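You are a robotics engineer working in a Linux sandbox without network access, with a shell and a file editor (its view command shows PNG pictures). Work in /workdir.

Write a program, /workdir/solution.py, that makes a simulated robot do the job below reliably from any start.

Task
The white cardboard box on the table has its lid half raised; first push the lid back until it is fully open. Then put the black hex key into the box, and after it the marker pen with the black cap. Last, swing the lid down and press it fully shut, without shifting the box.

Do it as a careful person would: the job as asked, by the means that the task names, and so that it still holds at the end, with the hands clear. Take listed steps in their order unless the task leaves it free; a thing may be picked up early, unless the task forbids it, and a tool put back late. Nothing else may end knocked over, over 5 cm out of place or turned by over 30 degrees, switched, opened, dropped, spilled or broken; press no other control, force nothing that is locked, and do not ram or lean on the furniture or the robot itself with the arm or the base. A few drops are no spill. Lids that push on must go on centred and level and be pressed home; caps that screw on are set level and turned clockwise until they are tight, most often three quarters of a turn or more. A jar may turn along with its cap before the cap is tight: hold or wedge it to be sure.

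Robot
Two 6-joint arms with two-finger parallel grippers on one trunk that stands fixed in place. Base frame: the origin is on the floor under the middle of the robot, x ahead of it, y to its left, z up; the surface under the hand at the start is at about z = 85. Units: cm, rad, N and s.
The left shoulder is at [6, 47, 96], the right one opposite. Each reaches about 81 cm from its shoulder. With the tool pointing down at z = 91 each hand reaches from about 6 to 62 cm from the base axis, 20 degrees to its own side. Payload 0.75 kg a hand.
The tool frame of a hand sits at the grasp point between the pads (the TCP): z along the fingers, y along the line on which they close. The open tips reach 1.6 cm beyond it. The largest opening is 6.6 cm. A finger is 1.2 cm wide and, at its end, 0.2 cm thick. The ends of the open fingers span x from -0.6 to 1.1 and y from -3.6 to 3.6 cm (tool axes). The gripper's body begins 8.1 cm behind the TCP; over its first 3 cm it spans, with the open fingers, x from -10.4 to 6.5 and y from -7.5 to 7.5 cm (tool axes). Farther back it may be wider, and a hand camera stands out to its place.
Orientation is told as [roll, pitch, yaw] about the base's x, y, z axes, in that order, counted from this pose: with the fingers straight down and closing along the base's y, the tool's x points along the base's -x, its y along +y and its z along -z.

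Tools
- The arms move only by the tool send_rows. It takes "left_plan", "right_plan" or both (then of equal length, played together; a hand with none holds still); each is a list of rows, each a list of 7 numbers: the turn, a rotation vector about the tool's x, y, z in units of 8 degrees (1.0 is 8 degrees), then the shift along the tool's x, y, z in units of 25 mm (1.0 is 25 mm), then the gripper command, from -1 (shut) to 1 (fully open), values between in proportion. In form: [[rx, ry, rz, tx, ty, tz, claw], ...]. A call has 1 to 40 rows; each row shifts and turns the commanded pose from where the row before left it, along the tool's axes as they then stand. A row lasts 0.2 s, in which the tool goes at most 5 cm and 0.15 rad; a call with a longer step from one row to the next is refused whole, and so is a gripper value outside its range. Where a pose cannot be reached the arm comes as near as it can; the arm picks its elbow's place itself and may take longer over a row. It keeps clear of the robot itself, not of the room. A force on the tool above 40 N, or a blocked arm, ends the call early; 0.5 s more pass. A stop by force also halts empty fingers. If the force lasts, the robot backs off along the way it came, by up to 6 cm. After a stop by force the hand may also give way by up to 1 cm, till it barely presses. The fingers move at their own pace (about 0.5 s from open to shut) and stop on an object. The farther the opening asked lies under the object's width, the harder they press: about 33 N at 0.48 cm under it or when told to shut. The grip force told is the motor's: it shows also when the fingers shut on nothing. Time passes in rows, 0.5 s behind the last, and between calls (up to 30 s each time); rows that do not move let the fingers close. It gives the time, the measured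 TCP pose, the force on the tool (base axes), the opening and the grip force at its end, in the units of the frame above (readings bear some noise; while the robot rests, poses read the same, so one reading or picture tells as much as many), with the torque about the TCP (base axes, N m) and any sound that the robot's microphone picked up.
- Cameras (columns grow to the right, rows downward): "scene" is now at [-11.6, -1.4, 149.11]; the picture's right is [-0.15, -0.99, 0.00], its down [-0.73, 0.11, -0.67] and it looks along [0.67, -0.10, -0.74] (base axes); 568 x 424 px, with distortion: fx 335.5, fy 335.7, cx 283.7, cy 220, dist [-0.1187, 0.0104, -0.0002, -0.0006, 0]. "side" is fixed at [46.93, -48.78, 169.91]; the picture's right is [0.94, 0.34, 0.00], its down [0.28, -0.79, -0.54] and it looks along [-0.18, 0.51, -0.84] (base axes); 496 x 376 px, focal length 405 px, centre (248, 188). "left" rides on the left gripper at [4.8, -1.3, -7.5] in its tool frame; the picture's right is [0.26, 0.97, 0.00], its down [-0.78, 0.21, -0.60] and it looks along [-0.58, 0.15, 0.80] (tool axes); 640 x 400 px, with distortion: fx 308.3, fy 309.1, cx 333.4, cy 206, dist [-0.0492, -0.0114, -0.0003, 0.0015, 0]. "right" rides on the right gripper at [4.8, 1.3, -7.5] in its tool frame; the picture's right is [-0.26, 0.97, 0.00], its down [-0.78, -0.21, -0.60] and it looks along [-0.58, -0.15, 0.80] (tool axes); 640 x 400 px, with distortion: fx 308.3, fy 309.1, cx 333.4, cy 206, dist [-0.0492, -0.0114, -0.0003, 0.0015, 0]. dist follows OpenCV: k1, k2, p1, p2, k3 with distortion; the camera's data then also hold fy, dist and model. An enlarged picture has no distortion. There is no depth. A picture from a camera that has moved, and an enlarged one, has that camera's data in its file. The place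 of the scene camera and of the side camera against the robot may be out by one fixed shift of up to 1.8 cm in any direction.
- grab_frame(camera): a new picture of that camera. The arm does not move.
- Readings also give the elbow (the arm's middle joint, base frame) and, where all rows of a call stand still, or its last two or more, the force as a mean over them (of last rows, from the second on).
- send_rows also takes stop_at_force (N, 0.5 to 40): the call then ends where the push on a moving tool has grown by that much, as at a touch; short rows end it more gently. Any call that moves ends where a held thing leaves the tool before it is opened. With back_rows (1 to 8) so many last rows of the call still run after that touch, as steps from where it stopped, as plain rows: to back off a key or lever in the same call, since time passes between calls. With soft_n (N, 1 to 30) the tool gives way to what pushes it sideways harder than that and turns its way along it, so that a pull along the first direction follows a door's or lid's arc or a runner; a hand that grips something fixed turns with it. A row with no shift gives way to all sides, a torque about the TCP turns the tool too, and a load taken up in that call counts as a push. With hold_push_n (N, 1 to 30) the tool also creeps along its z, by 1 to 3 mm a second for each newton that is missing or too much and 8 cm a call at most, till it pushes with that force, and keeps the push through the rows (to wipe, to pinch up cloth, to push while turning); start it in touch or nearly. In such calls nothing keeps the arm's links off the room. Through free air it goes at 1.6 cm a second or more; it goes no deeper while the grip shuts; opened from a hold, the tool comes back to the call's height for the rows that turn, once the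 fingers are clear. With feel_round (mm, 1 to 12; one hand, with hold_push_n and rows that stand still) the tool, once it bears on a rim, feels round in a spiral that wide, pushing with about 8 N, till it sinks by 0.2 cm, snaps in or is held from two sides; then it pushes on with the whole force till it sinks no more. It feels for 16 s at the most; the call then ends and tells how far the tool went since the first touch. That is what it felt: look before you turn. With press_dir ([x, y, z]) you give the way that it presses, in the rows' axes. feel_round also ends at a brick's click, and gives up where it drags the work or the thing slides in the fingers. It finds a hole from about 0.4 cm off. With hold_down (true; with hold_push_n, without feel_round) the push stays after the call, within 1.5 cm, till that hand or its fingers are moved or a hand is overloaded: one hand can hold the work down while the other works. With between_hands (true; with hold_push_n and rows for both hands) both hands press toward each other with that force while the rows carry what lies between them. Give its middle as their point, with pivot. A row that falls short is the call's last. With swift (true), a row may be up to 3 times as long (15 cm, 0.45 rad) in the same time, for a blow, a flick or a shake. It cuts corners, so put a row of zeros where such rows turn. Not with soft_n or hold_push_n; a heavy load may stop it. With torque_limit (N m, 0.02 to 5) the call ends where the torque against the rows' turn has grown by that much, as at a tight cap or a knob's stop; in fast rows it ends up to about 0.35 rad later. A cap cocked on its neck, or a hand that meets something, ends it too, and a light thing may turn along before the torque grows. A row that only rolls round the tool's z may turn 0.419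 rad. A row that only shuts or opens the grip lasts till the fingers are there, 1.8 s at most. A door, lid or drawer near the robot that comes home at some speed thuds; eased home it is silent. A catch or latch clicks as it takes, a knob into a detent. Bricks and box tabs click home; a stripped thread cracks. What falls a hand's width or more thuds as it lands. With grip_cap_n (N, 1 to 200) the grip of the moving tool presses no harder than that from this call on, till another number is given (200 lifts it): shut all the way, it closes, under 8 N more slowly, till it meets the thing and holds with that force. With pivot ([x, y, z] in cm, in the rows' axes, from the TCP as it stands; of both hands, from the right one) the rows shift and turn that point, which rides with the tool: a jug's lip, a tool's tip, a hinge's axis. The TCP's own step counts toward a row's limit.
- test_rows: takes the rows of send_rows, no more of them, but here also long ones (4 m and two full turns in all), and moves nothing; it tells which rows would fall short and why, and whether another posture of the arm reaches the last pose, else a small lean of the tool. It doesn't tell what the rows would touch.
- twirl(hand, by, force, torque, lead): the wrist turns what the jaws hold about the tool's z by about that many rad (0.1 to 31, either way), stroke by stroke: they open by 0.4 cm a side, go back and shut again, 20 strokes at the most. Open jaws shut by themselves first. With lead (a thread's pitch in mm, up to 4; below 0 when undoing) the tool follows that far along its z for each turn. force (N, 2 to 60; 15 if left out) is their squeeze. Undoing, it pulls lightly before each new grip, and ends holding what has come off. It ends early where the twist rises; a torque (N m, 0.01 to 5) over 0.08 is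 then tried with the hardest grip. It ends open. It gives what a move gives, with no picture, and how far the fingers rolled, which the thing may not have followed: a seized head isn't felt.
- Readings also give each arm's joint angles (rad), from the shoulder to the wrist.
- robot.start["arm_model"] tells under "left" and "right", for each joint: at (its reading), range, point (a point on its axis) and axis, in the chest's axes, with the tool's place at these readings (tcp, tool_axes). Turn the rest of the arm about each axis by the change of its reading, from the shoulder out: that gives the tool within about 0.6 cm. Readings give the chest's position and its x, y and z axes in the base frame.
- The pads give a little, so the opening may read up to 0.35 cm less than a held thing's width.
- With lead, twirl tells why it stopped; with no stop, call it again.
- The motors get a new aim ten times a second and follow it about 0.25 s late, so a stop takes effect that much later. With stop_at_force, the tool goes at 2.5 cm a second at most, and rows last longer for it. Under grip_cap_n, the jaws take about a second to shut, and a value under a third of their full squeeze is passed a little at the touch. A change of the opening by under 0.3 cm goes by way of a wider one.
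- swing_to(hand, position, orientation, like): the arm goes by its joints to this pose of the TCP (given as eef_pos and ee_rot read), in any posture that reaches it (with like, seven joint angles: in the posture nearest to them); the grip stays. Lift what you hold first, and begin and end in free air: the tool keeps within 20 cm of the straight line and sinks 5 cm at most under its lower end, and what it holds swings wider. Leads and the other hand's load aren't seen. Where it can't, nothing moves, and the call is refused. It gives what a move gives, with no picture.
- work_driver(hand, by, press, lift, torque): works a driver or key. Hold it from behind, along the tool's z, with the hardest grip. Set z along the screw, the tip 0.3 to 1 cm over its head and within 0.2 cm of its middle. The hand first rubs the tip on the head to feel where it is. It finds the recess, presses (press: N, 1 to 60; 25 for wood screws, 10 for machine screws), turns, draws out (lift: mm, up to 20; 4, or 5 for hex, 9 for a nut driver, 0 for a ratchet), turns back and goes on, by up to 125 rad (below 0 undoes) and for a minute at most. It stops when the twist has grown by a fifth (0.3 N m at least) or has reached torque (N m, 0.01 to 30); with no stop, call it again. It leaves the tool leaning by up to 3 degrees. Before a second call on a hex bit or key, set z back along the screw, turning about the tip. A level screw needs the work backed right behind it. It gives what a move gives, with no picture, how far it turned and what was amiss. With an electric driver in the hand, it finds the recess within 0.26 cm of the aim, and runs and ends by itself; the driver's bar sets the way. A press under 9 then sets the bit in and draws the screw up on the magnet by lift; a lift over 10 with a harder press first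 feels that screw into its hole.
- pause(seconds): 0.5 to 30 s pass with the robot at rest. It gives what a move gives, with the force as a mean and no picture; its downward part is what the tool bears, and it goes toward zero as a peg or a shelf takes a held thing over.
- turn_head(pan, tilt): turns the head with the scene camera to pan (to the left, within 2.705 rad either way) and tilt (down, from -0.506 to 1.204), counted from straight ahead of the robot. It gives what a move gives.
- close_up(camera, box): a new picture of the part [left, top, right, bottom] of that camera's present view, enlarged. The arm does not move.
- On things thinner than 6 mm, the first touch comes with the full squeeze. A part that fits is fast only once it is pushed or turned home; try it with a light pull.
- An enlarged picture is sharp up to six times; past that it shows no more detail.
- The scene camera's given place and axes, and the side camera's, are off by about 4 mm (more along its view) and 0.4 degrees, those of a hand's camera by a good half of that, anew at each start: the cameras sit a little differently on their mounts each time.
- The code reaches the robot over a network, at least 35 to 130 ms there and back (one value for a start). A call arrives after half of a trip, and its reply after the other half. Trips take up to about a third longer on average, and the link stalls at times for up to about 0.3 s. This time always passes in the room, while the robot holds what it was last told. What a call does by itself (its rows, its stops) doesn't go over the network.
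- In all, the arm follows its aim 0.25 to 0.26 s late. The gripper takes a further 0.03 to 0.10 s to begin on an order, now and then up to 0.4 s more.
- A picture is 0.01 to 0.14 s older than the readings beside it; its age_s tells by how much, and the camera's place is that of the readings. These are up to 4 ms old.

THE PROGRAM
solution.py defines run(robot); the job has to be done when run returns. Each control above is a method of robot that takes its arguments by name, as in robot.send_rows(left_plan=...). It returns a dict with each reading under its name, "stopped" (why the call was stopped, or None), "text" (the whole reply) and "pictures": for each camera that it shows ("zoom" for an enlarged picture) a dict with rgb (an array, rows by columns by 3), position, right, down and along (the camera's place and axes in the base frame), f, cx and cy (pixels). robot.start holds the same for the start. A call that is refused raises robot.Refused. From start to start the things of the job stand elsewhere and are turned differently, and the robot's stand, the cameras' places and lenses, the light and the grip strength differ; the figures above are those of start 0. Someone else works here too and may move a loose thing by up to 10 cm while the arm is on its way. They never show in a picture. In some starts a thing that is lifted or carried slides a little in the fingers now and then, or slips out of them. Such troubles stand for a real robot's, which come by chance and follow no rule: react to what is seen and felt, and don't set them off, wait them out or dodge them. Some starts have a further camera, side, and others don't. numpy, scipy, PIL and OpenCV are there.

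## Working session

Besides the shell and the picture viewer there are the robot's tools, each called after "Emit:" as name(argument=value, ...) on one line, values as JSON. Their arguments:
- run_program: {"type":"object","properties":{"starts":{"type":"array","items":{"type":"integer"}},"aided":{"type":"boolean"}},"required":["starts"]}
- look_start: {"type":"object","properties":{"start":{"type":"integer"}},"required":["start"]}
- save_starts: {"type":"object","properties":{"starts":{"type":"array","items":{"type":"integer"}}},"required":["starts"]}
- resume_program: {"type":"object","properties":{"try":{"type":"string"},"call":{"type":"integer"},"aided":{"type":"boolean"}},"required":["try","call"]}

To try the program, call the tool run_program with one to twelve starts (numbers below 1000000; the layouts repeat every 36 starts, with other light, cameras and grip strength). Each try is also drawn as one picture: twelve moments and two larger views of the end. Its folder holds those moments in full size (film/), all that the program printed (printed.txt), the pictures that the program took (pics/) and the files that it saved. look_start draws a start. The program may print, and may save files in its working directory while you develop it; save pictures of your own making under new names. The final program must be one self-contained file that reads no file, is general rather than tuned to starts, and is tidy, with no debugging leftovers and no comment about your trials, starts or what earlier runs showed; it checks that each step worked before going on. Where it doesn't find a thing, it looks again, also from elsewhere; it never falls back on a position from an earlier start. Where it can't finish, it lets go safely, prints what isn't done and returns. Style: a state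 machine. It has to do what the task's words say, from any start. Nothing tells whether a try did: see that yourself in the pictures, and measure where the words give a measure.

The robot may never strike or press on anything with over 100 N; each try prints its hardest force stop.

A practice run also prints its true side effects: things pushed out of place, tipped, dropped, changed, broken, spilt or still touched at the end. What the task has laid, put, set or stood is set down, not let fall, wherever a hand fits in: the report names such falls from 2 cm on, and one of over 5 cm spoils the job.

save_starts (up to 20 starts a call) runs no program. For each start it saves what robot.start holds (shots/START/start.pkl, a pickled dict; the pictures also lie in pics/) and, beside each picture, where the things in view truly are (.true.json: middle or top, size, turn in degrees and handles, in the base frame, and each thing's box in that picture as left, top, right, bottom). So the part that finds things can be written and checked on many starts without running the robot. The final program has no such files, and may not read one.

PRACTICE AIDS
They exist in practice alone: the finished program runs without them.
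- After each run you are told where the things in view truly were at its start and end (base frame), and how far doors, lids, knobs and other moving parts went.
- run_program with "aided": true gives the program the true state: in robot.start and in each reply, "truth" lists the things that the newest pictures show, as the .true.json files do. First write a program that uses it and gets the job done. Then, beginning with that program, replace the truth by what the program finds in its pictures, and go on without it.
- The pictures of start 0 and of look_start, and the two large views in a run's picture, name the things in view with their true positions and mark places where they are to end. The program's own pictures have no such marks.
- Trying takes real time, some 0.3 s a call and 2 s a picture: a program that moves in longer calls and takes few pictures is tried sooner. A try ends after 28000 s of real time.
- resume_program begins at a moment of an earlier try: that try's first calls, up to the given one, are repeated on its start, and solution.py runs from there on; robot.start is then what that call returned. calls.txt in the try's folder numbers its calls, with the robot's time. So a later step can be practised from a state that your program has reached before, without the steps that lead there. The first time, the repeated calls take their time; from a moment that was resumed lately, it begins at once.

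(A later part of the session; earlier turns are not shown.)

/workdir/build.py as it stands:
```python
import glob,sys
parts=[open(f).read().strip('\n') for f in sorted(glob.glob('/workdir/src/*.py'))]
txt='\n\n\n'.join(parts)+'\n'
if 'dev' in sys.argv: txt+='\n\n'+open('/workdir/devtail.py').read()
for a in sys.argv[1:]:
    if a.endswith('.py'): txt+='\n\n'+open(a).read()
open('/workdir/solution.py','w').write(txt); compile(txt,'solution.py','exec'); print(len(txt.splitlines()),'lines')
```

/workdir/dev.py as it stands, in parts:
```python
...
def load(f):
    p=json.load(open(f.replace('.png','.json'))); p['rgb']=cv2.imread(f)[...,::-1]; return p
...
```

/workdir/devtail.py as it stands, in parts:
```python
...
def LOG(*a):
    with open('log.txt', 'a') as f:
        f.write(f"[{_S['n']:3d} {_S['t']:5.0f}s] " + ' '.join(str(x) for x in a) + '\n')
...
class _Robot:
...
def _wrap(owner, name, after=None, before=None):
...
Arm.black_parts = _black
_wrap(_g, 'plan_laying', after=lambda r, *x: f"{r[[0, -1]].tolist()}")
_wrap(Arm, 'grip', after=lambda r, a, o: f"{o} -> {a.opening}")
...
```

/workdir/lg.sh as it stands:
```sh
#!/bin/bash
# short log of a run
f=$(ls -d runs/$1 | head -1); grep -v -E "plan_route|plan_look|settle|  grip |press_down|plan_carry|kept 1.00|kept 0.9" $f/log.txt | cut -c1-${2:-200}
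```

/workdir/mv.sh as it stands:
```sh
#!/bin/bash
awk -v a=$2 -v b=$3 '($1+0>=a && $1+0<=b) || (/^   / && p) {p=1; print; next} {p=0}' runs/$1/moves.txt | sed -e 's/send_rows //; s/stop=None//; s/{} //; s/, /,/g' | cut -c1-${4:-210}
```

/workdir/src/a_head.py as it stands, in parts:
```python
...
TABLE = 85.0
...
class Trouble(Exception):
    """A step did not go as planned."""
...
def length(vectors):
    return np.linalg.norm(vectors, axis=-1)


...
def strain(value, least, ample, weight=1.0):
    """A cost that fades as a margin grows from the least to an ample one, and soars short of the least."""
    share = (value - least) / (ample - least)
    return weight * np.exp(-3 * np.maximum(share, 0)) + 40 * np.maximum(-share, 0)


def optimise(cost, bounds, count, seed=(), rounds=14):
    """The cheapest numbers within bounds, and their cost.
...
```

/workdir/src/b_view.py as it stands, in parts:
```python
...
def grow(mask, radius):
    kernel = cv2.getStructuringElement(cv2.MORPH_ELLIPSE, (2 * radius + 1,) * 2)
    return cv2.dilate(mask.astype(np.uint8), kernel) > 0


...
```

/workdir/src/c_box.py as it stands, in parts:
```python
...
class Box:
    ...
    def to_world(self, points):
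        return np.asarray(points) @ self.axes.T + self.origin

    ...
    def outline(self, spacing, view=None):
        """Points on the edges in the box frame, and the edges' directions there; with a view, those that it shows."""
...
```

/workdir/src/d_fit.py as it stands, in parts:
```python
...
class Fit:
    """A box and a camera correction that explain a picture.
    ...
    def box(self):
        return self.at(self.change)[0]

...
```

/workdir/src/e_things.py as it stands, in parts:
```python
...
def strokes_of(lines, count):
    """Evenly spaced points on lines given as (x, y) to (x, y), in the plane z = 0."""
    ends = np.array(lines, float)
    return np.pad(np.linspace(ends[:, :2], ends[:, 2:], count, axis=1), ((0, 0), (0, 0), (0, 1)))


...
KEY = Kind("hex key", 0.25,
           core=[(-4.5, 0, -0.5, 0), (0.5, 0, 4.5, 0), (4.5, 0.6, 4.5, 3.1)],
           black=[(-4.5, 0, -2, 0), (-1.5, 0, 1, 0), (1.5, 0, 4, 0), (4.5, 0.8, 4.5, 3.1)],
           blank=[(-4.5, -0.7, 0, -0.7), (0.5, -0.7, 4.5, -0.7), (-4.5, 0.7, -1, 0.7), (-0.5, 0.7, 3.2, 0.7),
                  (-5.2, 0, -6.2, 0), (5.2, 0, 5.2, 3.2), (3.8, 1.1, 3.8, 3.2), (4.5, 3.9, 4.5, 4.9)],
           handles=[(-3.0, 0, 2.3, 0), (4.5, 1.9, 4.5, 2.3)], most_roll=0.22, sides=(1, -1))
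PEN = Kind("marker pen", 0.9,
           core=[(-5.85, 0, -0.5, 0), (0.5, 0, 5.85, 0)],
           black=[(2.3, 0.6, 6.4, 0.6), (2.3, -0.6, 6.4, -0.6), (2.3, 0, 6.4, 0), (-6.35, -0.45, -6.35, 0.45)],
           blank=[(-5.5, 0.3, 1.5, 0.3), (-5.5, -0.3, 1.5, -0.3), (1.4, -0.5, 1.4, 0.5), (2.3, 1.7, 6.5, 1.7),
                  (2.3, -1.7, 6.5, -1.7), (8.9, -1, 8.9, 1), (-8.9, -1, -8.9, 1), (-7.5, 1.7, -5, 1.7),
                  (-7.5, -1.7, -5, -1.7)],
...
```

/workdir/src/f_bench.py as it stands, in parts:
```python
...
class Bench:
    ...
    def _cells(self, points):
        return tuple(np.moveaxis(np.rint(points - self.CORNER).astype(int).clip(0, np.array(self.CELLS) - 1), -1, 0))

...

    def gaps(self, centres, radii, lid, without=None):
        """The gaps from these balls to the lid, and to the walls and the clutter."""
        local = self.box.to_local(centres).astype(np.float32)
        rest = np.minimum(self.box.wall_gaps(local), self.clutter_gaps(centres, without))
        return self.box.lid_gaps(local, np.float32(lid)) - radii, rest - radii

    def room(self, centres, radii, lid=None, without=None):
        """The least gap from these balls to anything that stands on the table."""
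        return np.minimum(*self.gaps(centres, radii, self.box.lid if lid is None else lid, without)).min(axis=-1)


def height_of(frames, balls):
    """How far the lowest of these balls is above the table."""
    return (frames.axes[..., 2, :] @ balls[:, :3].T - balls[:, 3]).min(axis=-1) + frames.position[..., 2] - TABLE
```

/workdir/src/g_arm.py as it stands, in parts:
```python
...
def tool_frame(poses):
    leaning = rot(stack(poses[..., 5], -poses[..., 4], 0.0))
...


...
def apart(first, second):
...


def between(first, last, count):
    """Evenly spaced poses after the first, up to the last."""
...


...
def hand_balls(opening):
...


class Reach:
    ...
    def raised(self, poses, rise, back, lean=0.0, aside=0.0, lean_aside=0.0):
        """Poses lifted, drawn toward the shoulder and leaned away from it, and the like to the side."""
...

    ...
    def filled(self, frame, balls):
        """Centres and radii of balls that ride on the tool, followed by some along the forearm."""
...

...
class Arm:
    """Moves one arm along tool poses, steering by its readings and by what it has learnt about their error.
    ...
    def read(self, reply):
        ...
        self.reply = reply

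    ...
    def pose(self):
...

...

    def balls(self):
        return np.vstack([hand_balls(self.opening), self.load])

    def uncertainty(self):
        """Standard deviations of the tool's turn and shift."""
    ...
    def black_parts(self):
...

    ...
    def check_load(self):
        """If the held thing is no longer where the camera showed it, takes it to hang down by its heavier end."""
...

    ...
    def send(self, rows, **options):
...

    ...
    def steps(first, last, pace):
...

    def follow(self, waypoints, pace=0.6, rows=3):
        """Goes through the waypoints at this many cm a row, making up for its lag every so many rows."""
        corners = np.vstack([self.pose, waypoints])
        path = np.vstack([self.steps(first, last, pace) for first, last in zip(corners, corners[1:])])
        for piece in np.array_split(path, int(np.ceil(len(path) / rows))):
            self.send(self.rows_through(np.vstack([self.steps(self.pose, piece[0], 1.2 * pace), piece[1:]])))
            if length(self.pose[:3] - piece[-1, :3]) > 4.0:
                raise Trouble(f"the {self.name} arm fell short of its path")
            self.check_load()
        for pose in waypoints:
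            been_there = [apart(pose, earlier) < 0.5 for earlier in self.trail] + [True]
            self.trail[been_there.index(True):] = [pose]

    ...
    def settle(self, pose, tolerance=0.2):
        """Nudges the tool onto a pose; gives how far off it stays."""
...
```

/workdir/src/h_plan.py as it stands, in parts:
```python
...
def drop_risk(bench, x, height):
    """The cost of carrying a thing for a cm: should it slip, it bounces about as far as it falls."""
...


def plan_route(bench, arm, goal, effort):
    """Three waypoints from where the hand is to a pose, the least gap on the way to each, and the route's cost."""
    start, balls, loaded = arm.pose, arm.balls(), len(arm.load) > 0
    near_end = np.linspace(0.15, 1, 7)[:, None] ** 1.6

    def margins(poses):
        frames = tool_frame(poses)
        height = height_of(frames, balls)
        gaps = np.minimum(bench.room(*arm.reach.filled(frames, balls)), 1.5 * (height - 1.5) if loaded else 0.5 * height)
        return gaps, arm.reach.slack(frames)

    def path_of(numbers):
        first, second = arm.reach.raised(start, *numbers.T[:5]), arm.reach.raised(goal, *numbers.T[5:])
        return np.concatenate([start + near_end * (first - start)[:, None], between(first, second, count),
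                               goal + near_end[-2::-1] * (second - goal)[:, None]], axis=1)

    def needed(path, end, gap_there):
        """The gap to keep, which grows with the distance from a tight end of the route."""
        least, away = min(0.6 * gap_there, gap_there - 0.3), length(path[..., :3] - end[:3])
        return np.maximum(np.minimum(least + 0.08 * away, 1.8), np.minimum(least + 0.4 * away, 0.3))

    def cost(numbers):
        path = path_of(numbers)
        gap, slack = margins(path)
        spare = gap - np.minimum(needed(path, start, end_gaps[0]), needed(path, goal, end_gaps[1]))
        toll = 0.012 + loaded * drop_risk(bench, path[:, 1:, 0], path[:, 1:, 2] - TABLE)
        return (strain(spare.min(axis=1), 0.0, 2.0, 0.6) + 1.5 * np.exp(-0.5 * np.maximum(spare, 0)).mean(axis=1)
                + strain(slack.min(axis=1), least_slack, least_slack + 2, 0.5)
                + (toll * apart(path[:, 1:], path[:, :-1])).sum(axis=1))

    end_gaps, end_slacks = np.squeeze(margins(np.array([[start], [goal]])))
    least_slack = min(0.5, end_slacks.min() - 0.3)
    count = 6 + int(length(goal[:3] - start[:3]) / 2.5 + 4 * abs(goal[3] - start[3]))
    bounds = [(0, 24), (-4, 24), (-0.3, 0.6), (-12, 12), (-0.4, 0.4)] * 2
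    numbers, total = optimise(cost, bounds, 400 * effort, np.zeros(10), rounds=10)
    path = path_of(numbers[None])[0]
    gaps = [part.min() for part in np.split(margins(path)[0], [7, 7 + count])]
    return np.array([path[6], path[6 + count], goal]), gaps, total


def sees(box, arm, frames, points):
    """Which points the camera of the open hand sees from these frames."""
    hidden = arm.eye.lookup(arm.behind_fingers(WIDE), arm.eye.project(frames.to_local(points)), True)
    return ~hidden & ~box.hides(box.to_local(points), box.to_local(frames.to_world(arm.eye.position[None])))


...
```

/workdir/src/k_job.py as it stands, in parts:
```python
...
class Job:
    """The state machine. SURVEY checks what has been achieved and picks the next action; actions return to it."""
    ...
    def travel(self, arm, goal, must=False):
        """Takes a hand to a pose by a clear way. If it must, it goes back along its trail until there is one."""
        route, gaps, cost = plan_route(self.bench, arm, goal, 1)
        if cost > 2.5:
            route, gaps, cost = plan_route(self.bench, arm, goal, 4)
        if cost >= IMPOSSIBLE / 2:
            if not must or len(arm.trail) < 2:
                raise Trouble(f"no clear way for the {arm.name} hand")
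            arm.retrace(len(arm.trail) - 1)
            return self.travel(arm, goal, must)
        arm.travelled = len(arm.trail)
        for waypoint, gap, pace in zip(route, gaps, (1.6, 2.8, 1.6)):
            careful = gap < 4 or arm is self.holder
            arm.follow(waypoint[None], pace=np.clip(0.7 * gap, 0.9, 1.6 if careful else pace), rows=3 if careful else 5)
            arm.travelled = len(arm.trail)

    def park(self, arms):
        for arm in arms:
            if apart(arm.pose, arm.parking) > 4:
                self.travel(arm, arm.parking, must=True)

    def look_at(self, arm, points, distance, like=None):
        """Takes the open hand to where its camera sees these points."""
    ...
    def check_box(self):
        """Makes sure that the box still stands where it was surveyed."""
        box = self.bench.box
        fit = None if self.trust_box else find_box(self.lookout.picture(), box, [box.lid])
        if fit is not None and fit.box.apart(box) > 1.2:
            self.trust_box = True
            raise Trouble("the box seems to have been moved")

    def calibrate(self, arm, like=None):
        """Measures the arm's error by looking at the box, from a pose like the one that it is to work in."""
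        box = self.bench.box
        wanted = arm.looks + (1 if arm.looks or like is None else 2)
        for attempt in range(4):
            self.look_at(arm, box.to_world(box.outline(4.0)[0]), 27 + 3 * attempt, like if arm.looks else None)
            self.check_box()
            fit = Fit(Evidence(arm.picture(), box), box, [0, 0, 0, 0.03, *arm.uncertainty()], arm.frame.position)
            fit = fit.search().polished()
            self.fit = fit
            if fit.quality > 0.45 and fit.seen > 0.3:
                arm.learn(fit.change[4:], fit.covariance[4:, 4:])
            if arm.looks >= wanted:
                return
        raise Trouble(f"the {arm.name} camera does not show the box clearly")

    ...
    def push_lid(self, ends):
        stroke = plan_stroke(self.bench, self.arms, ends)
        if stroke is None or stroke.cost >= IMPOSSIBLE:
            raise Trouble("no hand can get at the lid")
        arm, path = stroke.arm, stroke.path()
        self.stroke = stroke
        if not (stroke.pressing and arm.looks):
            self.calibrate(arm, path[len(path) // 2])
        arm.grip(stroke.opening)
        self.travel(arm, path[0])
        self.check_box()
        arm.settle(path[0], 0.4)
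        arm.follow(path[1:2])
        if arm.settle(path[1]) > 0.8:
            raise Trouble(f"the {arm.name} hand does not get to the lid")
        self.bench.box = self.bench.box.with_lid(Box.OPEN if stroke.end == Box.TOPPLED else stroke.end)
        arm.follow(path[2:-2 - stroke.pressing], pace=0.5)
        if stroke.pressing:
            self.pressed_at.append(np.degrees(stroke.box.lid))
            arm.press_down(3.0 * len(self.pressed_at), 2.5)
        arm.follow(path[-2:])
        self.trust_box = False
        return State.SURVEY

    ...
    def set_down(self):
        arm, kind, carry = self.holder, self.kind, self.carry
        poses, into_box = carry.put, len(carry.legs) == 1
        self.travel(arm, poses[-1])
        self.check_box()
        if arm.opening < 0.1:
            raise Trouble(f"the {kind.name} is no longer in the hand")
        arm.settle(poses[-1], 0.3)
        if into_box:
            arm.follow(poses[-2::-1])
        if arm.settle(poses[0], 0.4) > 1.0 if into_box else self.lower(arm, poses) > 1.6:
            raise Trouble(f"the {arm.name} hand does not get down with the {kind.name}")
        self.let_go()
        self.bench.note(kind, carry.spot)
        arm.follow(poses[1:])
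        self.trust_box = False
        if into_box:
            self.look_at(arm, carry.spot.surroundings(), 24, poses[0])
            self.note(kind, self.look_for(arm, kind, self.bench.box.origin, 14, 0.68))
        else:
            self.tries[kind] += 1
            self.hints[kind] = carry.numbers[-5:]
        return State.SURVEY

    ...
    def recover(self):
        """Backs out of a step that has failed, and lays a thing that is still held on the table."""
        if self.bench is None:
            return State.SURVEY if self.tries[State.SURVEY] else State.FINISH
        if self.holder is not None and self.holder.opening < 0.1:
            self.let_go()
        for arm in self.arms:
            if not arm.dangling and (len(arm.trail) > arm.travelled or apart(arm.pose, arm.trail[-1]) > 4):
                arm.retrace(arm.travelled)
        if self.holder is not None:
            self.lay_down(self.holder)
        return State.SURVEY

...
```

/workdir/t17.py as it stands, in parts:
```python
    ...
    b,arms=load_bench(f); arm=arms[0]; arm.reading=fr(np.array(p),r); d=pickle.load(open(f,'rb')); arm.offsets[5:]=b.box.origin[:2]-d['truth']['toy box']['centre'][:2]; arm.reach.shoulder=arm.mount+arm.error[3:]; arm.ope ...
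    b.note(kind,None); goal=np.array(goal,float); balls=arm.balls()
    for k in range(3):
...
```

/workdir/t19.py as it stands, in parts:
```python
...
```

```bash
cd /workdir && bash lg.sh 027_start20 150 | grep -v -E "learn|calibrate|next_action|  find " | cut -c1-150; grep -h "kept" runs/027_*/log.txt | awk '{print $(NF-1)}' | sort | uniq -c | head -5; grep -h "marks" runs/027_*/log.txt | awk '{printf "%s ", $(NF-1)}'
```

```text
[  0     0s] start ========== cpu 0
[  8    10s] survey ========== cpu 0
[ 10    10s]   measure_box box [48.35  3.93] yaw 195.3 lid 75.0 | err [ 0.45 -0.17] 0.3 true lid 74.9 q 0.80 cam [ 0.01 -0.   -0.   -0.   -0.   -0.2 ]
[ 12    10s]   plan hex key lid 150 r cost 4.45 grip [0.48 0.59 0.04 3.5 ] spot [49.5   4.24] (12.2s)
[ 12    10s]   plan hex key lid 75 r'r cost 3.59 grip [ 0.9   0.25 -0.01  0.12] spot [ 47.93 -25.31] (9.8s)
[ 12    10s] fetch ========== cpu 26
[ 32    64s]   look_for hex key [ 54.07 -17.78] yaw 162 side 1 sc 1.00 | err [ 0.77 -0.64] 1 z 85.2 (0.2s)
[ 39    76s]   find_again hex key [ 54.34 -17.75] yaw 161 side 1 sc 0.90 | err [ 1.04 -0.61] 0 z 85.2 (0.0s)
[ 39    76s]   line_up [ 0.05  0.15  0.   -0.02] (0.1s)
[ 44    82s]   height right -0.02 (0.0s)
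[ 48    87s]   watch_load marks 2684 (0.0s)
[ 54    91s] set_down ========== cpu 34
[ 76   108s]   height right 0.06 (0.0s)
[ 80   113s] survey ========== cpu 36
[ 93   128s]   measure_box box [48.35  3.94] yaw 195.3 lid 75.0 | err [ 0.45 -0.16] 0.3 true lid 74.9 q 0.79 cam [ 0. -0.  0.  0.  0.  0.] (0.7s)
[ 95   128s]   plan hex key lid 150 r cost 2.11 grip [ 0.48  0.19 -0.03  0.59] spot [45.61  4.59] (2.0s)
[ 95   128s]   plan marker pen lid 150 r cost 3.15 grip [0.99 0.49 0.19 0.93] spot [46.43  4.27] (9.7s)
[ 95   128s] open_lid ========== cpu 52
[ 95   128s]   plan_stroke left to 135 cost 0.41 open 0.0 n [-3.59  0.68 -0.43  6.95  7.28 -0.06  0.01 -0.13  0.  ] (1.7s)
[140   207s] survey ========== cpu 63
[151   221s]   measure_box box [48.31  4.06] yaw 195.9 lid 150.6 | err [0.41 0.06] -0.1 true lid 150.0 q 0.76 cam [-0.  0. -0. -0. -0. -0.] (0.6s)
[153   221s]   plan hex key lid 150 r cost 2.51 grip [0.66 0.18 0.08 0.19] spot [45.44  5.27] (2.1s)
[153   221s] fetch ========== cpu 70
[173   258s]   look_for hex key [ 47.43 -25.66] yaw 140 side 1 sc 1.00 | err [ 0.74 -0.95] 0 z 85.2 (0.2s)
[180   267s]   find_again hex key [ 47.3  -25.43] yaw 140 side 1 sc 0.95 | err [ 0.6  -0.72] 0 z 85.2 (0.0s)
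[180   267s]   line_up [ 0.06  0.07  0.   -0.  ] (0.0s)
[185   274s]   height right 0.02 (0.0s)
[189   279s]   watch_load marks 3293 (0.0s)
[195   283s] set_down ========== cpu 77
[245   325s]   look_for hex key [46.07  4.97] yaw 213 side 1 sc 0.92 | err [ 0.42 -0.43] 0 z 85.6 (0.2s)
[245   325s] PRINT The hex key lies in the box.
[245   325s] survey ========== cpu 82
[257   341s]   measure_box box [48.32  4.07] yaw 195.9 lid 150.7 | err [0.42 0.07] -0.1 true lid 150.0 q 0.77 cam [-0.  0. -0. -0. -0. -0.] (0.6s)
[258   341s]   plan marker pen lid 150 r cost 3.37 grip [0.72 0.49 0.19 0.02] spot [46.16  4.01] (8.2s)
[258   341s] fetch ========== cpu 94
[277   380s]   look_for marker pen [ 54.87 -33.83] yaw 194 side 1 sc 1.00 | err [ 0.87 -0.63] -0 z 85.9 (0.2s)
[284   390s]   find_again marker pen [ 54.35 -33.87] yaw 195 side 1 sc 0.87 | err [ 0.35 -0.67] 1 z 85.9 (0.0s)
[284   390s]   line_up [-0.02  0.08  0.    0.02] (0.1s)
[289   397s]   height right 0.05 (0.0s)
[293   401s]   watch_load marks 8184 (0.0s)
[299   406s] set_down ========== cpu 102
[351   449s]   look_for marker pen [47.04  3.65] yaw 217 side 1 sc 0.87 | err [ 0.84 -0.15] 1 z 86.7 (0.2s)
[351   449s] PRINT The marker pen lies in the box.
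[351   449s] survey ========== cpu 107
[363   465s]   measure_box box [48.32  4.06] yaw 195.8 lid 150.6 | err [0.42 0.06] -0.2 true lid 150.0 q 0.78 cam [-0.  0. -0. -0. -0. -0.] (0.7s)
[363   465s] close_lid ========== cpu 111
[363   465s]   plan_stroke right to 65 cost 0.47 open 0.0 n [-1.45  0.02  0.83  8.6   8.94 -0.29 -0.   -0.01 -0.53] (2.1s)
[400   519s] survey ========== cpu 119
[409   530s]   measure_box box [48.41  3.89] yaw 195.5 lid 5.3 | err [ 0.51 -0.21] -0.5 true lid 5.1 q 0.66 cam [ 0.  0.  0. -0.  0. -0.] (1.0s)
[409   530s] close_lid ========== cpu 123
[409   530s]   plan_stroke left to 0 cost 0.41 open 0.0 n [-2.75  0.29 -0.25 -0.    9.2   0.02  0.01  0.09  0.  ] (1.1s)
[428   561s] survey ========== cpu 126
[438   574s]   measure_box box [48.24  4.2 ] yaw 196.3 lid 0.6 | err [0.44 0.  ] 0.3 true lid -0.0 q 0.66 cam [-0.  0. -0. -0.  0. -0.] (0.5s)
[438   574s] finish ========== cpu 129
[438   574s] recover ========== cpu 129
[438   574s] PRINT Done: key and pen are in the box, its lid is shut.
      1 0.43
      1 0.87
      1 0.88
      5 0.89
     11 0.90
4423 1098 633 2684 3293 8184 911 183 2421 4330 6493 4344 2099 3238 7977 
```

```bash
cd /workdir && python - <<'EOF'
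def sub(f, a, b, n=1):
    s=open(f).read(); assert s.count(a)>=1, (f,a); open(f,'w').write(s.replace(a,b) if n==0 else s.replace(a,b,n))
h='src/h_plan.py'
s=open(h).read()
a=s.index('def plan_route('); b=s.index('def sees(')
s=s[:a]+'''def plan_route(bench, arm, goal, effort):
    """Three waypoints from where the hand is to a pose, the least gap on the way to each, and the route's cost."""
    start, hand, loaded = arm.pose, hand_balls(arm.opening), len(arm.load) > 0
    near_end = np.linspace(0.15, 1, 7)[:, None] ** 1.6

    def margins(poses):
        """The gaps to the table, round the hand and round its load; and the arm's slack."""
        frames = tool_frame(poses)
        height = height_of(frames, np.vstack([hand, arm.load]))
        gaps = [1.5 * (height - 1.5) if loaded else 0.5 * height, bench.room(*arm.reach.filled(frames, hand))]
        if loaded:
            gaps.append(bench.room(frames.to_world(arm.load[:, :3]), arm.load[:, 3]))
        return np.array(gaps), arm.reach.slack(frames)

    def path_of(numbers):
        first, second = arm.reach.raised(start, *numbers.T[:5]), arm.reach.raised(goal, *numbers.T[5:])
        return np.concatenate([start + near_end * (first - start)[:, None], between(first, second, count),
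                               goal + near_end[-2::-1] * (second - goal)[:, None]], axis=1)

    def needed(path, end, gaps_there):
        """The gaps to keep, which grow with the distance from a tight end of the route."""
        least, away = np.minimum(0.6 * gaps_there, gaps_there - 0.3), length(path[..., :3] - end[:3])
        return np.maximum(np.minimum(least + 0.08 * away, 1.8), np.minimum(least + 0.4 * away, 0.3))

    def cost(numbers):
        path = path_of(numbers)
        gaps, slack = margins(path)
        spare = (gaps - np.minimum(needed(path, start, start_gaps), needed(path, goal, goal_gaps))).min(axis=0)
        toll = 0.012 + loaded * drop_risk(bench, path[:, 1:, 0], path[:, 1:, 2] - TABLE)
        return (strain(spare.min(axis=1), 0.0, 2.0, 0.6) + 1.5 * np.exp(-0.5 * np.maximum(spare, 0)).mean(axis=1)
                + strain(slack.min(axis=1), least_slack, least_slack + 2, 0.5)
                + (toll * apart(path[:, 1:], path[:, :-1])).sum(axis=1))

    (start_gaps, start_slack), (goal_gaps, goal_slack) = margins(start[None, None]), margins(goal[None, None])
    least_slack = min(0.5, start_slack.min() - 0.3, goal_slack.min() - 0.3)
    count = 6 + int(length(goal[:3] - start[:3]) / 2.5 + 4 * abs(goal[3] - start[3]))
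    bounds = [(0, 24), (-4, 24), (-0.3, 0.6), (-12, 12), (-0.4, 0.4)] * 2
    numbers, total = optimise(cost, bounds, 400 * effort, np.zeros(10), rounds=10)
    path = path_of(numbers[None])[0]
    gaps = [part.min() for part in np.split(margins(path)[0].min(axis=0), [7, 7 + count])]
    return np.array([path[6], path[6 + count], goal]), gaps, total


'''+s[b:]
open(h,'w').write(s)
g='src/g_arm.py'
sub(g,'''            self.check_load()
''','')
sub(g,'''    def balls(self):
        return np.vstack([hand_balls(self.opening), self.load])

''','')
k='src/k_job.py'
s=open(k).read()
a=s.index('        arm.travelled = len(arm.trail)\n        for waypoint'); b=s.index('    def park(')
s=s[:a]+'''        arm.travelled = len(arm.trail)
        for first, last, gap, top_pace in zip([arm.pose, *route], route, gaps, (1.6, 2.8, 1.6)):
            rows, top_pace = (3, 1.6) if gap < 4 or arm is self.holder else (5, top_pace)
            pace = np.clip(0.7 * gap, 0.9, top_pace)
            for waypoint in between(first, last, int(np.ceil(len(arm.steps(first, last, pace)) / rows))):
                arm.follow(waypoint[None], pace, 2 * rows)
                arm.travelled = len(arm.trail)
                arm.check_load()
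                if not must and length(waypoint[:3] - self.bench.box.origin) < 34:
                    self.check_box()

'''+s[b:]
open(k,'w').write(s)
sub(k,'''            self.trust_box = True
            raise Trouble("the box seems to have been moved")''','''            self.trust_box = True
            self.bench.block(fit.box.to_world(fit.box.outline(0.7)[0]))
            raise Trouble("the box seems to have been moved")''')
sub(k,'''            self.check_box()
            fit = Fit(''','''            fit = Fit(''')
sub(k,'''        self.check_box()
        arm.settle(path[0], 0.4)
''','''        arm.settle(path[0], 0.4)
''')
sub(k,'''        self.check_box()
        if arm.opening < 0.1:''','''        if arm.opening < 0.1:''')
sub(k,'''            if not arm.dangling and (len(arm.trail) > arm.travelled or apart(arm.pose, arm.trail[-1]) > 4):''','''            if len(arm.trail) > arm.travelled or apart(arm.pose, arm.trail[-1]) > 2.5:''')
sub('src/f_bench.py','''    def gaps(self, centres''','''    def block(self, points):
        self.filled[self._cells(points)] = True
        self._fields = {}

    def gaps(self, centres''')
sub('devtail.py','''_wrap(_g, 'plan_laying', after=lambda r, *x: f"{r[[0, -1]].tolist()}")''','''_wrap(_g, 'plan_laying', after=lambda r, *x: f"{r[0]} {r[-1]}")
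_wrap(_g, 'find_box', after=lambda r, v, last, lids: 'None' if r is None else f"apart {0 if last is None else r.box.apart(last):.1f} q {r.quality:.2f} seen {r.seen:.2f}")''')
sub('lg.sh','plan_carry|','plan_carry|find_box apart 0|')
sub('t17.py','balls=arm.balls()','balls=hand_balls(1.0)')
EOF
python t17.py | grep cost | awk 'NR%3==1'; sed -n '/def travel/,/def calibrate/p' src/k_job.py
```

```text
015_start11/bench_224.pkl cost 1.32 0.4s [0.18 4.24 7.87]
015_start11/bench_224.pkl cost 1.55 0.5s [ 0.19  3.25 14.7 ]
015_start11/bench_178.pkl cost 1.55 0.5s [ 0.35  7.94 14.67]
015_start12/bench_312.pkl cost 1.12 0.4s [1.86 6.58 6.72]
015_start7/bench_664.pkl cost 1.22 0.4s [1.54 5.98 6.08]
    def travel(self, arm, goal, must=False):
        """Takes a hand to a pose by a clear way. If it must, it goes back along its trail until there is one."""
        route, gaps, cost = plan_route(self.bench, arm, goal, 1)
        if cost > 2.5:
            route, gaps, cost = plan_route(self.bench, arm, goal, 4)
        if cost >= IMPOSSIBLE / 2:
            if not must or len(arm.trail) < 2:
                raise Trouble(f"no clear way for the {arm.name} hand")
            arm.retrace(len(arm.trail) - 1)
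            return self.travel(arm, goal, must)
        arm.travelled = len(arm.trail)
        for first, last, gap, top_pace in zip([arm.pose, *route], route, gaps, (1.6, 2.8, 1.6)):
            rows, top_pace = (3, 1.6) if gap < 4 or arm is self.holder else (5, top_pace)
            pace = np.clip(0.7 * gap, 0.9, top_pace)
            for waypoint in between(first, last, int(np.ceil(len(arm.steps(first, last, pace)) / rows))):
                arm.follow(waypoint[None], pace, 2 * rows)
                arm.travelled = len(arm.trail)
                arm.check_load()
                if not must and length(waypoint[:3] - self.bench.box.origin) < 34:
                    self.check_box()

    def park(self, arms):
        for arm in arms:
            if apart(arm.pose, arm.parking) > 4:
                self.travel(arm, arm.parking, must=True)

    def look_at(self, arm, points, distance, like=None):
        """Takes the open hand to where its camera sees these points."""
        pose, cost = plan_look(self.bench, arm, points, distance, like)
        if cost >= IMPOSSIBLE:
            raise Trouble(f"the {arm.name} hand cannot get a view")
        self.park(other for other in self.arms if other is not arm)
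        self.travel(arm, pose)
        arm.grip(WIDE)

    def look_for(self, arm, kind, middle, half, least):
        return find_thing(kind, arm.picture(), arm.behind_fingers(WIDE), self.bench, middle, half, least)

    def check_box(self):
        """Makes sure that the box still stands where it was surveyed."""
        box = self.bench.box
        fit = None if self.trust_box else find_box(self.lookout.picture(), box, [box.lid])
        if fit is not None and fit.box.apart(box) > 1.2:
            self.trust_box = True
            self.bench.block(fit.box.to_world(fit.box.outline(0.7)[0]))
            raise Trouble("the box seems to have been moved")

    def calibrate(self, arm, like=None):
```

```bash
cd /workdir && grep -H "TEXT" runs/01[2-6]*/log.txt runs/027*/log.txt | cut -c6-120 | grep -v "left the" | head -30; bash mv.sh 027_start13 470 478 150;  bash mv.sh 027_start13 498 506 150
```

```text
012_start0/log.txt:[396   529s] TEXT heard: thud
012_start2/log.txt:[478   630s] TEXT heard: thud
014_start16/log.txt:[321   443s] TEXT heard: thud
014_start25/log.txt:[418   617s] TEXT heard: thud
015_start11/log.txt:[278   483s] TEXT heard: thud, thud, thud
015_start12/log.txt:[455   753s] TEXT heard: thud
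016_start11/log.txt:[425   722s] TEXT left hand out of reach, approached as far as the arm can: row 3 (row 3: joint
016_start11/log.txt:[426   723s] TEXT left hand out of reach, approached as far as the arm can: row 1 (row 1: joint
016_start11/log.txt:[427   724s] TEXT left hand out of reach, approached as far as the arm can: row 1 (row 1: joint
016_start11/log.txt:[499   829s] TEXT heard: thud
016_start12/log.txt:[520   855s] TEXT heard: thud
016_start7/log.txt:[285   522s] TEXT heard: thud
027_start13/log.txt:[502   630s] TEXT heard: thud
027_start6/log.txt:[630   866s] TEXT heard: thud
027_start7/log.txt:[507   701s] TEXT heard: thud
470 584.0 right rows=3 p=[36.77,-4.86,103.26] r=[-0.059,-0.798,1.955] F=[0.2,-2.0,-6.5] o=0.0 g=23.8  lid=90.2 box=[40.3,6.5,89.3] key=[36.6,7.1,85.6]
471 585.2 right rows=3 p=[36.08,-3.78,103.67] r=[-0.077,-0.778,1.967] F=[2.2,-1.4,-3.3] o=0.0 g=23.6  lid=81.8 box=[40.3,6.5,89.3] key=[36.6,7.1,85.6]
472 586.4 right rows=3 p=[35.41,-2.94,103.69] r=[-0.089,-0.775,1.979] F=[-5.8,-6.7,-3.9] o=0.0 g=23.4  lid=75.1 box=[40.3,6.5,89.3] key=[36.6,7.1,85.6
473 588.0 right rows=4 p=[34.89,-2.05,103.78] r=[-0.103,-0.763,1.995] F=[-13.3,-12.4,-3.4] o=0.0 g=23.3  lid=69.1 box=[40.3,6.5,89.3] key=[36.6,7.1,85
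474 589.1 right rows=3 p=[34.58,-1.15,102.53] r=[-0.085,-0.754,1.984] F=[-11.9,-13.5,-4.2] o=0.0 g=24.0  lid=51.4 box=[40.3,6.5,89.3] key=[36.6,7.1,85
475 590.4 right rows=3 p=[35.3,-2.1,102.44] r=[-0.068,-0.749,1.972] F=[1.2,2.2,-2.6] o=0.0 g=23.3  lid=5.3 box=[40.3,6.5,89.3] key=[36.6,7.1,85.6] pen
476 592.1 right rows=5 p=[35.55,-3.54,104.03] r=[-0.072,-0.75,1.977] F=[15.4,15.1,2.2] o=0.0 g=23.6  lid=5.3 box=[40.3,6.5,89.3] key=[36.6,7.1,85.6] p
477 593.3 right rows=3 p=[35.92,-4.42,105.19] r=[-0.089,-0.752,1.978] F=[9.5,10.3,-0.9] o=0.0 g=23.4  lid=5.3 box=[40.3,6.5,89.3] key=[36.6,7.1,85.6] 
478 594.3 right rows=2 p=[35.76,-5.29,106.01] r=[-0.077,-0.752,1.979] F=[-0.1,2.0,-8.5] o=0.0 g=23.4  lid=5.3 box=[40.3,6.5,89.3] key=[36.6,7.1,85.6] 
498 623.6 left rows=2 p=[38.46,9.39,98.76] r=[-0.166,0.037,0.682] F=[3.4,-2.6,7.8] o=0.0 g=23.4  lid=5.3 box=[40.3,6.5,89.3] key=[36.6,7.1,85.6] pen=[
499 624.8 left rows=3 p=[38.37,9.49,97.54] r=[-0.166,0.035,0.684] F=[2.8,-4.1,7.0] o=0.0 g=23.4  lid=5.3 box=[40.3,6.5,89.3] key=[36.6,7.1,85.6] pen=[
500 626.0 left rows=3 p=[38.37,9.86,96.59] r=[-0.152,0.021,0.675] F=[-4.5,7.2,0.9] o=0.0 g=23.4  lid=5.3 box=[40.3,6.5,89.3] key=[36.6,7.1,85.6] pen=[
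501 627.0 left rows=2 p=[38.18,9.92,95.84] r=[-0.119,0.002,0.67] F=[-11.1,14.0,-3.8] o=0.0 g=23.4  lid=2.3 box=[40.3,6.6,89.3] key=[36.6,7.1,85.6] pen
502 630.0 left rows=12 {'hold_push_n': 3.0} p=[38.28,9.67,95.41] r=[-0.127,0.0,0.669] F=[-0.7,2.6,5.5] o=0.0 g=23.4  lid=-0.0 box=[40.4,6.4,89.3] key=
      heard: thud
503 631.2 left rows=3 p=[37.94,9.86,96.43] r=[-0.09,-0.016,0.669] F=[-11.8,16.3,-5.7] o=0.0 g=23.6  lid=-0.0 box=[40.3,6.5,89.3] key=[36.6,7.1,85.6] p
504 632.6 left rows=4 p=[38.13,9.71,97.92] r=[-0.092,-0.019,0.668] F=[-10.1,11.6,-6.9] o=0.0 g=23.4  lid=-0.0 box=[40.3,6.5,89.3] key=[36.6,7.1,85.6] 
505 633.9 left rows=3 p=[37.96,9.83,98.63] r=[-0.079,-0.021,0.677] F=[-1.2,1.8,-9.8] o=0.0 g=23.7  lid=-0.0 box=[40.3,6.5,89.3] key=[36.6,7.1,85.6] pe
506 635.2 left rows=4 p=[37.81,9.79,100.73] r=[-0.096,-0.016,0.665] F=[-0.4,-0.5,-9.8] o=0.0 g=23.6  lid=-0.0 box=[40.3,6.5,89.3] key=[36.6,7.1,85.6] 
```

```bash
cd /workdir && cat x4.py x3.py | head -60; sed -n 245,260p runs/027_start20/calls.txt | cut -c1-100
```

```text
def run(robot):
    import numpy as np
    from scipy.spatial.transform import Rotation as R
    s = robot.start
    h = 'left' if 1 < s['left_opening'] < 1.5 else 'right'
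    claw = 2 * 0.36 / 6.6 - 1
    def show(r):
        T = {t['name']: t for t in r.get('truth') or []}
        print(r['time_s'], r[h + '_opening'], r[h + '_gripper_force'], r[h + '_eef_pos'], T.get('hex key', {}).get('centre'), r['stopped'])
        return r
    r = show(s); r = show(robot.send_rows(**{h + '_plan': [[0, 0, 0, 0, 0, 0, claw]] * 4}))
    for d in [(0, 0, .5)] * 9:
        A = R.from_euler('xyz', r[h + '_ee_rot']).as_matrix() @ np.diag([-1., 1, -1])
        r = show(robot.send_rows(**{h + '_plan': [[0, 0, 0, *map(float, np.array(d) @ A / 2.5), claw]] * 4}))
        if r['stopped']: break
def run(robot):
    import numpy as np
    from scipy.spatial.transform import Rotation as R
    s = robot.start
    h = 'left' if 0.2 < s['left_opening'] < 1 else 'right'
    def show(r):
        T = {t['name']: t for t in r.get('truth') or []}
        print(r['time_s'], r[h + '_opening'], r[h + '_gripper_force'], r[h + '_eef_pos'], T.get('hex key', {}).get('centre'), r['stopped'])
        return r
    r = show(s); r = show(robot.send_rows(**{h + '_plan': [[0, 0, 0, 0, 0, 0, -1]] * 3}, grip_cap_n=8))
    for d in [(0, 0, .4)] * 7 + [(0.3, 0.3, 0)] * 3 + [(-0.8, -0.8, 0)] * 1 + [(0.8, 0.8, 0)]:
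        A = R.from_euler('xyz', r[h + '_ee_rot']).as_matrix() @ np.diag([-1., 1, -1])
        r = show(robot.send_rows(**{h + '_plan': [[0, 0, 0, *map(float, np.array(d) @ A / 2.5), -1]] * 4}))
        if r['stopped']: break
245 324.9 s grab_frame
246 327.2 s send_rows
247 328.7 s send_rows
248 330.2 s send_rows
249 332.0 s send_rows
250 333.7 s send_rows
251 335.5 s send_rows
252 337.1 s send_rows
253 338.6 s send_rows
254 339.9 s send_rows
255 340.8 s send_rows
256 340.9 s grab_frame
257 342.5 s close_up
258 343.6 s close_up
259 353.6 s send_rows
260 355.2 s send_rows
```

```bash
cd /workdir && cat > shim.py <<'EOF'
def resumed_job(robot, s):
    r = _Robot(robot); now = r.start
    r.start = _pickle.load(open(f'/workdir/shots/{s}/start.pkl', 'rb'))
    job = Job(r)
    for a in job.arms: a.read(now)
    return job
EOF
cat > x6.py <<'EOF'
def run(robot):
    job = resumed_job(robot, 20); job.opened = True; job.stowed = [KEY]
    keep = PEN.handles.copy(); PEN.handles = strokes_of([(-2.6, 0, -2.2, 0)], 2)
    old = Arm.check_load; n = [0]
    def check(arm):
        if len(arm.load) and arm.pose[2] > 99.5 and n[0] == 0:
            n[0] = 1; PEN.handles = keep
            for cap in (3, 2, 1):
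                arm.send(np.zeros((4, 6)), grip_cap_n=cap)
                if arm.marks is not None and grow(arm.black_parts(), 20)[arm.marks].mean() < 0.5: break
            arm.send(np.zeros((4, 6)), grip_cap_n=200)
        old(arm)
    Arm.check_load = check
    try: job.run()
    except Exception: LOG(_tb.format_exc()); raise
EOF
python build.py dev shim.py x6.py
```

```text
2027 lines
```

Emit:
resume_program(try="027_start20", call=255, aided=true)

```text
start 20: the program ran to its end; ended at 702 s after 268 calls; force stops 0; side effects: marker pen was let fall 2 cm into its place; picture: runs/028_start20/film.png
truly, at the start (base frame, cm): box lid middle [48.9, 0.3, 99.7], turned to 74.9 degrees (shut 0.0, open 150.0); hex key middle [52.8, -18.6, 85.2], turned 161.0 degrees; toy box middle [47.9, 4.1, 89.3], turned -165.0 degrees; marker pen middle [54.0, -33.2, 85.9], turned -166.0 degrees; front right wheel middle [57.9, -22.7, 89.7], turned to 0.0 degrees (shut 0.0, open 360.0); front left wheel middle [42.3, 32.5, 87.8], turned to 0.1 degrees (shut 0.0, open 360.0); car roof middle [48.2, 36.1, 93.3], turned -90.0 degrees; car roof middle [64.7, -19.4, 94.1], turned -35.0 degrees; toy car middle [63.7, -20.8, 91.5], turned -35.0 degrees; toy car middle [46.9, 36.1, 90.4], turned -90.0 degrees; rear left wheel middle [52.2, 32.4, 89.4], turned to 0.1 degrees (shut 0.0, open 360.0); rear right wheel middle [63.6, -14.5, 89.7], turned to 0.0 degrees (shut 0.0, open 360.0)
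truly, at the end (base frame, cm): box lid middle [47.6, 5.0, 93.6], turned to -0.0 degrees (shut 0.0, open 150.0); hex key middle [46.3, 4.5, 85.6], turned -146.0 degrees; toy box middle [47.8, 4.4, 89.3], turned -163.0 degrees; marker pen middle [48.2, 6.3, 86.2], turned -137.0 degrees; car roof middle [45.4, 49.9, 93.3], turned -91.0 degrees; front left wheel middle [39.4, 46.3, 87.8], turned to 0.1 degrees (shut 0.0, open 360.0); toy car middle [44.1, 49.9, 90.4], turned -91.0 degrees; car roof middle [48.2, 36.1, 93.3], turned -90.0 degrees; rear left wheel middle [49.3, 46.2, 89.4], turned to 0.1 degrees (shut 0.0, open 360.0); toy car middle [46.9, 36.1, 90.4], turned -90.0 degrees; front left wheel middle [42.3, 32.5, 87.8], turned to 0.1 degrees (shut 0.0, open 360.0); front left wheel middle [55.6, 46.1, 90.5], turned to 0.3 degrees (shut 0.0, open 360.0); rear left wheel middle [52.2, 32.4, 89.4], turned to 0.1 degrees (shut 0.0, open 360.0); car roof middle [61.5, 49.7, 95.9], turned -91.0 degrees; toy car middle [60.2, 49.7, 93.0], turned -91.0 degrees; front left wheel middle [58.5, 32.5, 90.5], turned to 0.3 degrees (shut 0.0, open 360.0)
truly, parts that move: box lid turns from 0 (shut) to 150 (open) degrees: 74.9 at the start, -0 to 150 on the way, -0 at the end; front right wheel turns from 0 (shut) to 360 (open) degrees: 0 at the start, 0 to 0 on the way, 0 at the end; front left wheel turns from 0 (shut) to 360 (open) degrees: 0.1 at the start, 0.1 to 0.1 on the way, 0.1 at the end; rear left wheel turns from 0 (shut) to 360 (open) degrees: 0.1 at the start, 0.1 to 0.1 on the way, 0.1 at the end; rear right wheel turns from 0 (shut) to 360 (open) degrees: 0 at the start, 0 to 0 on the way, 0 at the end; front left wheel turns from 0 (shut) to 360 (open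) degrees: 0.1 at the start, 0.1 to 0.1 on the way, 0.1 at the end; rear left wheel turns from 0 (shut) to 360 (open) degrees: 0.1 at the start, 0.1 to 0.1 on the way, 0.1 at the end; front left wheel turns from 0 (shut) to 360 (open) degrees: 0.1 at the start, 0.1 to 0.1 on the way, 0.1 at the end
The marker pen lies in the box.
Done: key and pen are in the box, its lid is shut.
```

```bash
cd /workdir; bash lg.sh 028_start20 150 | grep -v -E "learn|calibrate|next_action|  find " | head -40; python t19.py 028_start20 60 200 pen | cut -c1-2600; grep find_box runs/028_start20/log.txt | awk '{printf "%s/%s/%s ", $(NF-5), $(NF-3), $(NF-1)}'
```

```text
[  0   341s] start ========== cpu 0
[  3   344s] survey ========== cpu 0
[  5   344s]   measure_box box [48.43  3.92] yaw 195.5 lid 149.0 | err [ 0.53 -0.08] -0.5 true lid 150.0 q 0.78 cam [ 0.01  0.   -0.   -0.   -0.    0.
[  6   344s]   plan marker pen lid 150 r cost 3.81 grip [ 0.34  0.37 -0.13  1.4 ] spot [47.9   4.59] (9.2s)
[  6   344s] fetch ========== cpu 13
[ 34   399s]   look_for marker pen [ 54.15 -33.97] yaw 194 side 1 sc 1.00 | err [ 0.15 -0.77] 0 z 85.9 (0.2s)
[ 41   409s]   find_again marker pen [ 55.05 -33.36] yaw 194 side 1 sc 0.84 | err [ 1.05 -0.16] 0 z 85.9 (0.0s)
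[ 41   409s]   line_up [-0.09  0.37  0.    0.  ] (0.1s)
[ 46   416s]   height right -0.13 (0.0s)
[ 50   420s]   watch_load marks 5022 (0.0s)
[ 53   424s] set_down ========== cpu 34
[125   504s]   look_for marker pen [49.21  5.63] yaw 221 side 1 sc 0.83 | err [0.71 0.23] 0 z 86.4 (0.2s)
[125   504s] PRINT The marker pen lies in the box.
[125   504s] survey ========== cpu 63
[134   514s]   measure_box box [48.43  3.91] yaw 195.5 lid 149.1 | err [ 0.43 -0.09] -0.5 true lid 150.0 q 0.78 cam [ 0. -0. -0. -0. -0.  0.] (0.6s)
[134   514s] close_lid ========== cpu 66
[134   514s]   plan_stroke right to 65 cost 0.42 open 0.0 n [-1.54  0.13  0.79  8.6   9.05  0.06 -0.03 -0.    0.44] (1.7s)
[177   576s] survey ========== cpu 82
[187   587s]   measure_box box [48.43  3.94] yaw 195.4 lid 0.4 | err [ 0.53 -0.16] -0.6 true lid 5.3 q 0.64 cam [ 0.  0.  0. -0.  0. -0.] (1.0s)
[187   587s] close_lid ========== cpu 85
[187   587s]   plan_stroke left to 0 cost 0.43 open 0.0 n [ 0.54  0.36 -0.2   0.    9.23 -0.1  -0.02  0.05  0.  ] (1.1s)
[222   639s] TEXT heard: thud
[226   645s] survey ========== cpu 105
[233   654s]   find_box apart 1.0 q 0.78 seen 1.00 (1.3s)
[234   654s]   measure_box box [48.29  4.32] yaw 196.4 lid 0.9 | err [0.49 0.12] 0.4 true lid -0.0 q 0.64 cam [-0.  0. -0. -0. -0. -0.] (0.6s)
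[234   654s] close_lid ========== cpu 108
[234   654s]   plan_stroke left to 0 cost 0.43 open 0.0 n [-2.59  0.39 -0.16  0.01  9.27 -0.12 -0.1   0.01  0.  ] (1.0s)
[259   690s] survey ========== cpu 115
[268   701s]   measure_box box [48.23  4.52] yaw 197.3 lid 0.9 | err [0.43 0.12] 0.3 true lid -0.0 q 0.63 cam [-0.  0. -0. -0. -0. -0.] (0.6s)
[268   701s] finish ========== cpu 118
[268   701s] recover ========== cpu 118
[268   701s] PRINT Done: key and pen are in the box, its lid is shut.
60 [ 45. -27.  94.] 1.56 [2.3 0.2 0. ] | 63 [ 46. -23.  99.] 1.56 [2.4 0.2 0.1] | 66 [ 47. -20. 100.] 1.56 [ 2.3  0.2 -0. ] | 67 [ 47. -20. 100.] 1.63 [ 2.3  0.1 -0.1] | 69 [ 47. -20. 100.] 1.63 [ 2.3  0.1 -0. ] | 71 [ 47. -20. 101.] 1.65 [2.4 0.1 0. ] | 73 [ 47. -20. 100.] 1.56 [ 2.4  0.1 -0. ] | 76 [ 48. -16. 103.] 1.56 [ 2.4  0.1 -0. ] | 79 [ 49. -12. 106.] 1.56 [ 2.3  0.1 -0.1] | 82 [ 49.  -9. 109.] 1.56 [ 2.4  0.  -0.1] | 85 [ 49.  -5. 108.] 1.56 [ 2.4 -0.  -0. ] | 88 [ 49.  -1. 106.] 1.56 [ 2.4 -0.  -0. ] | 91 [ 49.   2. 104.] 1.56 [ 2.3 -0.2 -0.1] | 94 [ 49.   6. 102.] 1.56 [ 2.3 -0.2  0. ] | 97 [ 49.   6. 101.] 1.56 [ 2.3 -0.2 -0. ] | 98 [49.  6. 99.] 1.56 [ 2.4 -0.1 -0. ] | 99 [49.  6. 98.] 1.56 [ 2.3 -0.1  0. ] | 100 [49.  6. 96.] 1.56 [ 2.3 -0.1 -0. ] | 101 [49.  6. 95.] 1.56 [ 2.3 -0.  -0. ] | 102 [49.  6. 93.] 1.56 [ 2.4 -0.   0. ] | 103 [49.  6. 91.] 1.56 [ 2.3 -0.  -0. ] | 104 [49.  6. 90.] 1.56 [ 2.4 -0.   0. ] | 105 [49.  6. 90.] 2.55 [2.8 0.3 2.1] | 106 [49.  6. 89.] 2.55 [2.2 0.1 1.4] | 107 [49.  6. 93.] 2.55 [4.9 0.4 4.3] | 108 [49.  6. 94.] 2.55 [6.1 0.7 5.2] | 109 [49.  6. 96.] 2.55 [7.6 0.8 6.4] | 110 [49.  6. 98.] 2.55 [8.8 0.8 7.3] | 111 [49.  6. 99.] 2.55 [10.1  0.9  7.8] | 112 [ 49.   6. 101.] 2.55 [11.9  1.1  8.7] | 113 [ 49.   6. 102.] 2.55 [12.8  1.1  9.1]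 | 114 [ 49.   6. 104.] 2.55 [13.9  1.1 10.1] | 116 [ 47.   5. 103.] 2.55 [11.  -3.2 12.4] | 118 [ 45.   4. 103.] 2.55 [ 6.9 -5.8 14.3] | 120 [ 44.   4. 103.] 2.55 [ 3.3 -5.8 16. ] | 122 [ 44.   3. 102.] 2.55 [ 3.2 -5.6 15.4] | 124 [ 44.   3. 102.] 6.55 [ 3.2 -5.6 15.5] | 126 [ 42.  -2. 106.] 6.55 [ 3.6 -2.5 21.2] | 127 [ 39.  -7. 109.] 6.55 [ 3.3  2.1 26.7] | 128 [ 37. -12. 112.] 6.55 [ 2.7  7.3 31.8] | 129 [ 34. -24. 114.] 6.55 [-2.1 23.7 35.8] | 130 [ 30. -36. 116.] 6.55 [-15.7  38.3  35.1] | 131 [ 29. -41. 116.] 6.55 [-18.9  45.7  31.9] | 132 [ 28. -46. 116.] 6.55 [-21.4  53.   27.1] | 135 [ 28. -42. 116.] 6.55 [-20.   45.9  32.2] | 136 [ 31. -34. 116.] 6.55 [-3.3 37.  36.5] | 137 [ 33. -26. 115.] 6.55 [ 3.9 24.1 38.5] | 138 [ 35. -19. 115.] 6.55 [ 2.5 13.  37.3] | 139 [ 37. -13. 114.] 6.55 [-3.1  7.3 34.7] | 140 [ 39.  -8. 114.] 6.55 [-8.8  1.3 31.1] | 142 [ 40.  -2. 114.] 6.55 [-13.5  -3.6  26. ] | 145 [ 40.  -2. 114.] 0.0 [-13.7  -3.7  26. ] | 146 [ 41.  -5. 112.] 0.0 [-10.7  -1.9  26.7] | 148 [ 42. -14. 111.] 0.0 [-3.9  0.6 31.2] | 150 [ 44. -22. 107.] 0.0 [ 5.   1.2 34.3] | 151 [ 43. -20. 106.] 0.0 [ 4.6  2.4 32.5] | 153 [ 43. -18. 102.] 0.0 [ 6.   3.2 27.8] | 155 [ 43. -16.  99.] 0.0 [ 6.8  3.7 24.5] | 157 [ 43. -15.  98.] 0.0 [ 7.   4.  22.6] | 158 [ 43. -14.  97
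0.0/0.61/1.00 0.2/0.61/0.99 0.3/0.63/0.92 0.3/0.62/0.93 0.3/0.64/0.95 0.4/0.67/0.92 0.3/0.71/0.77 0.3/0.71/0.78 0.3/0.64/0.94 0.9/0.64/0.99 0.8/0.64/0.99 0.9/0.65/0.99 0.7/0.64/0.99 0.1/0.63/0.99 0.8/0.67/0.99 0.5/0.68/0.86 0.3/0.62/0.86 0.3/0.62/0.81 0.3/0.79/0.88 0.3/0.79/0.76 0.3/0.77/0.86 0.3/0.77/0.83 0.2/0.73/0.64 0.3/0.73/0.84 0.1/0.61/0.98 0.1/0.64/0.97 0.3/0.65/0.90 0.2/0.65/0.92 0.5/0.65/0.97 0.5/0.65/0.97 0.6/0.64/0.98 0.6/0.64/0.98 0.2/0.75/1.00 0.2/0.75/1.00 0.2/0.75/1.00 0.2/0.76/1.00 0.2/0.73/0.74 0.3/0.76/0.84 0.3/0.79/0.73 0.3/0.80/0.69 0.2/0.75/0.65 0.2/0.75/0.83 0.2/0.75/0.86 0.2/0.73/0.90 1.0/0.78/1.00 0.7/0.77/1.00 0.7/0.77/1.00 0.3/0.63/1.00 0.7/0.74/0.91 0.8/0.77/1.00 
```

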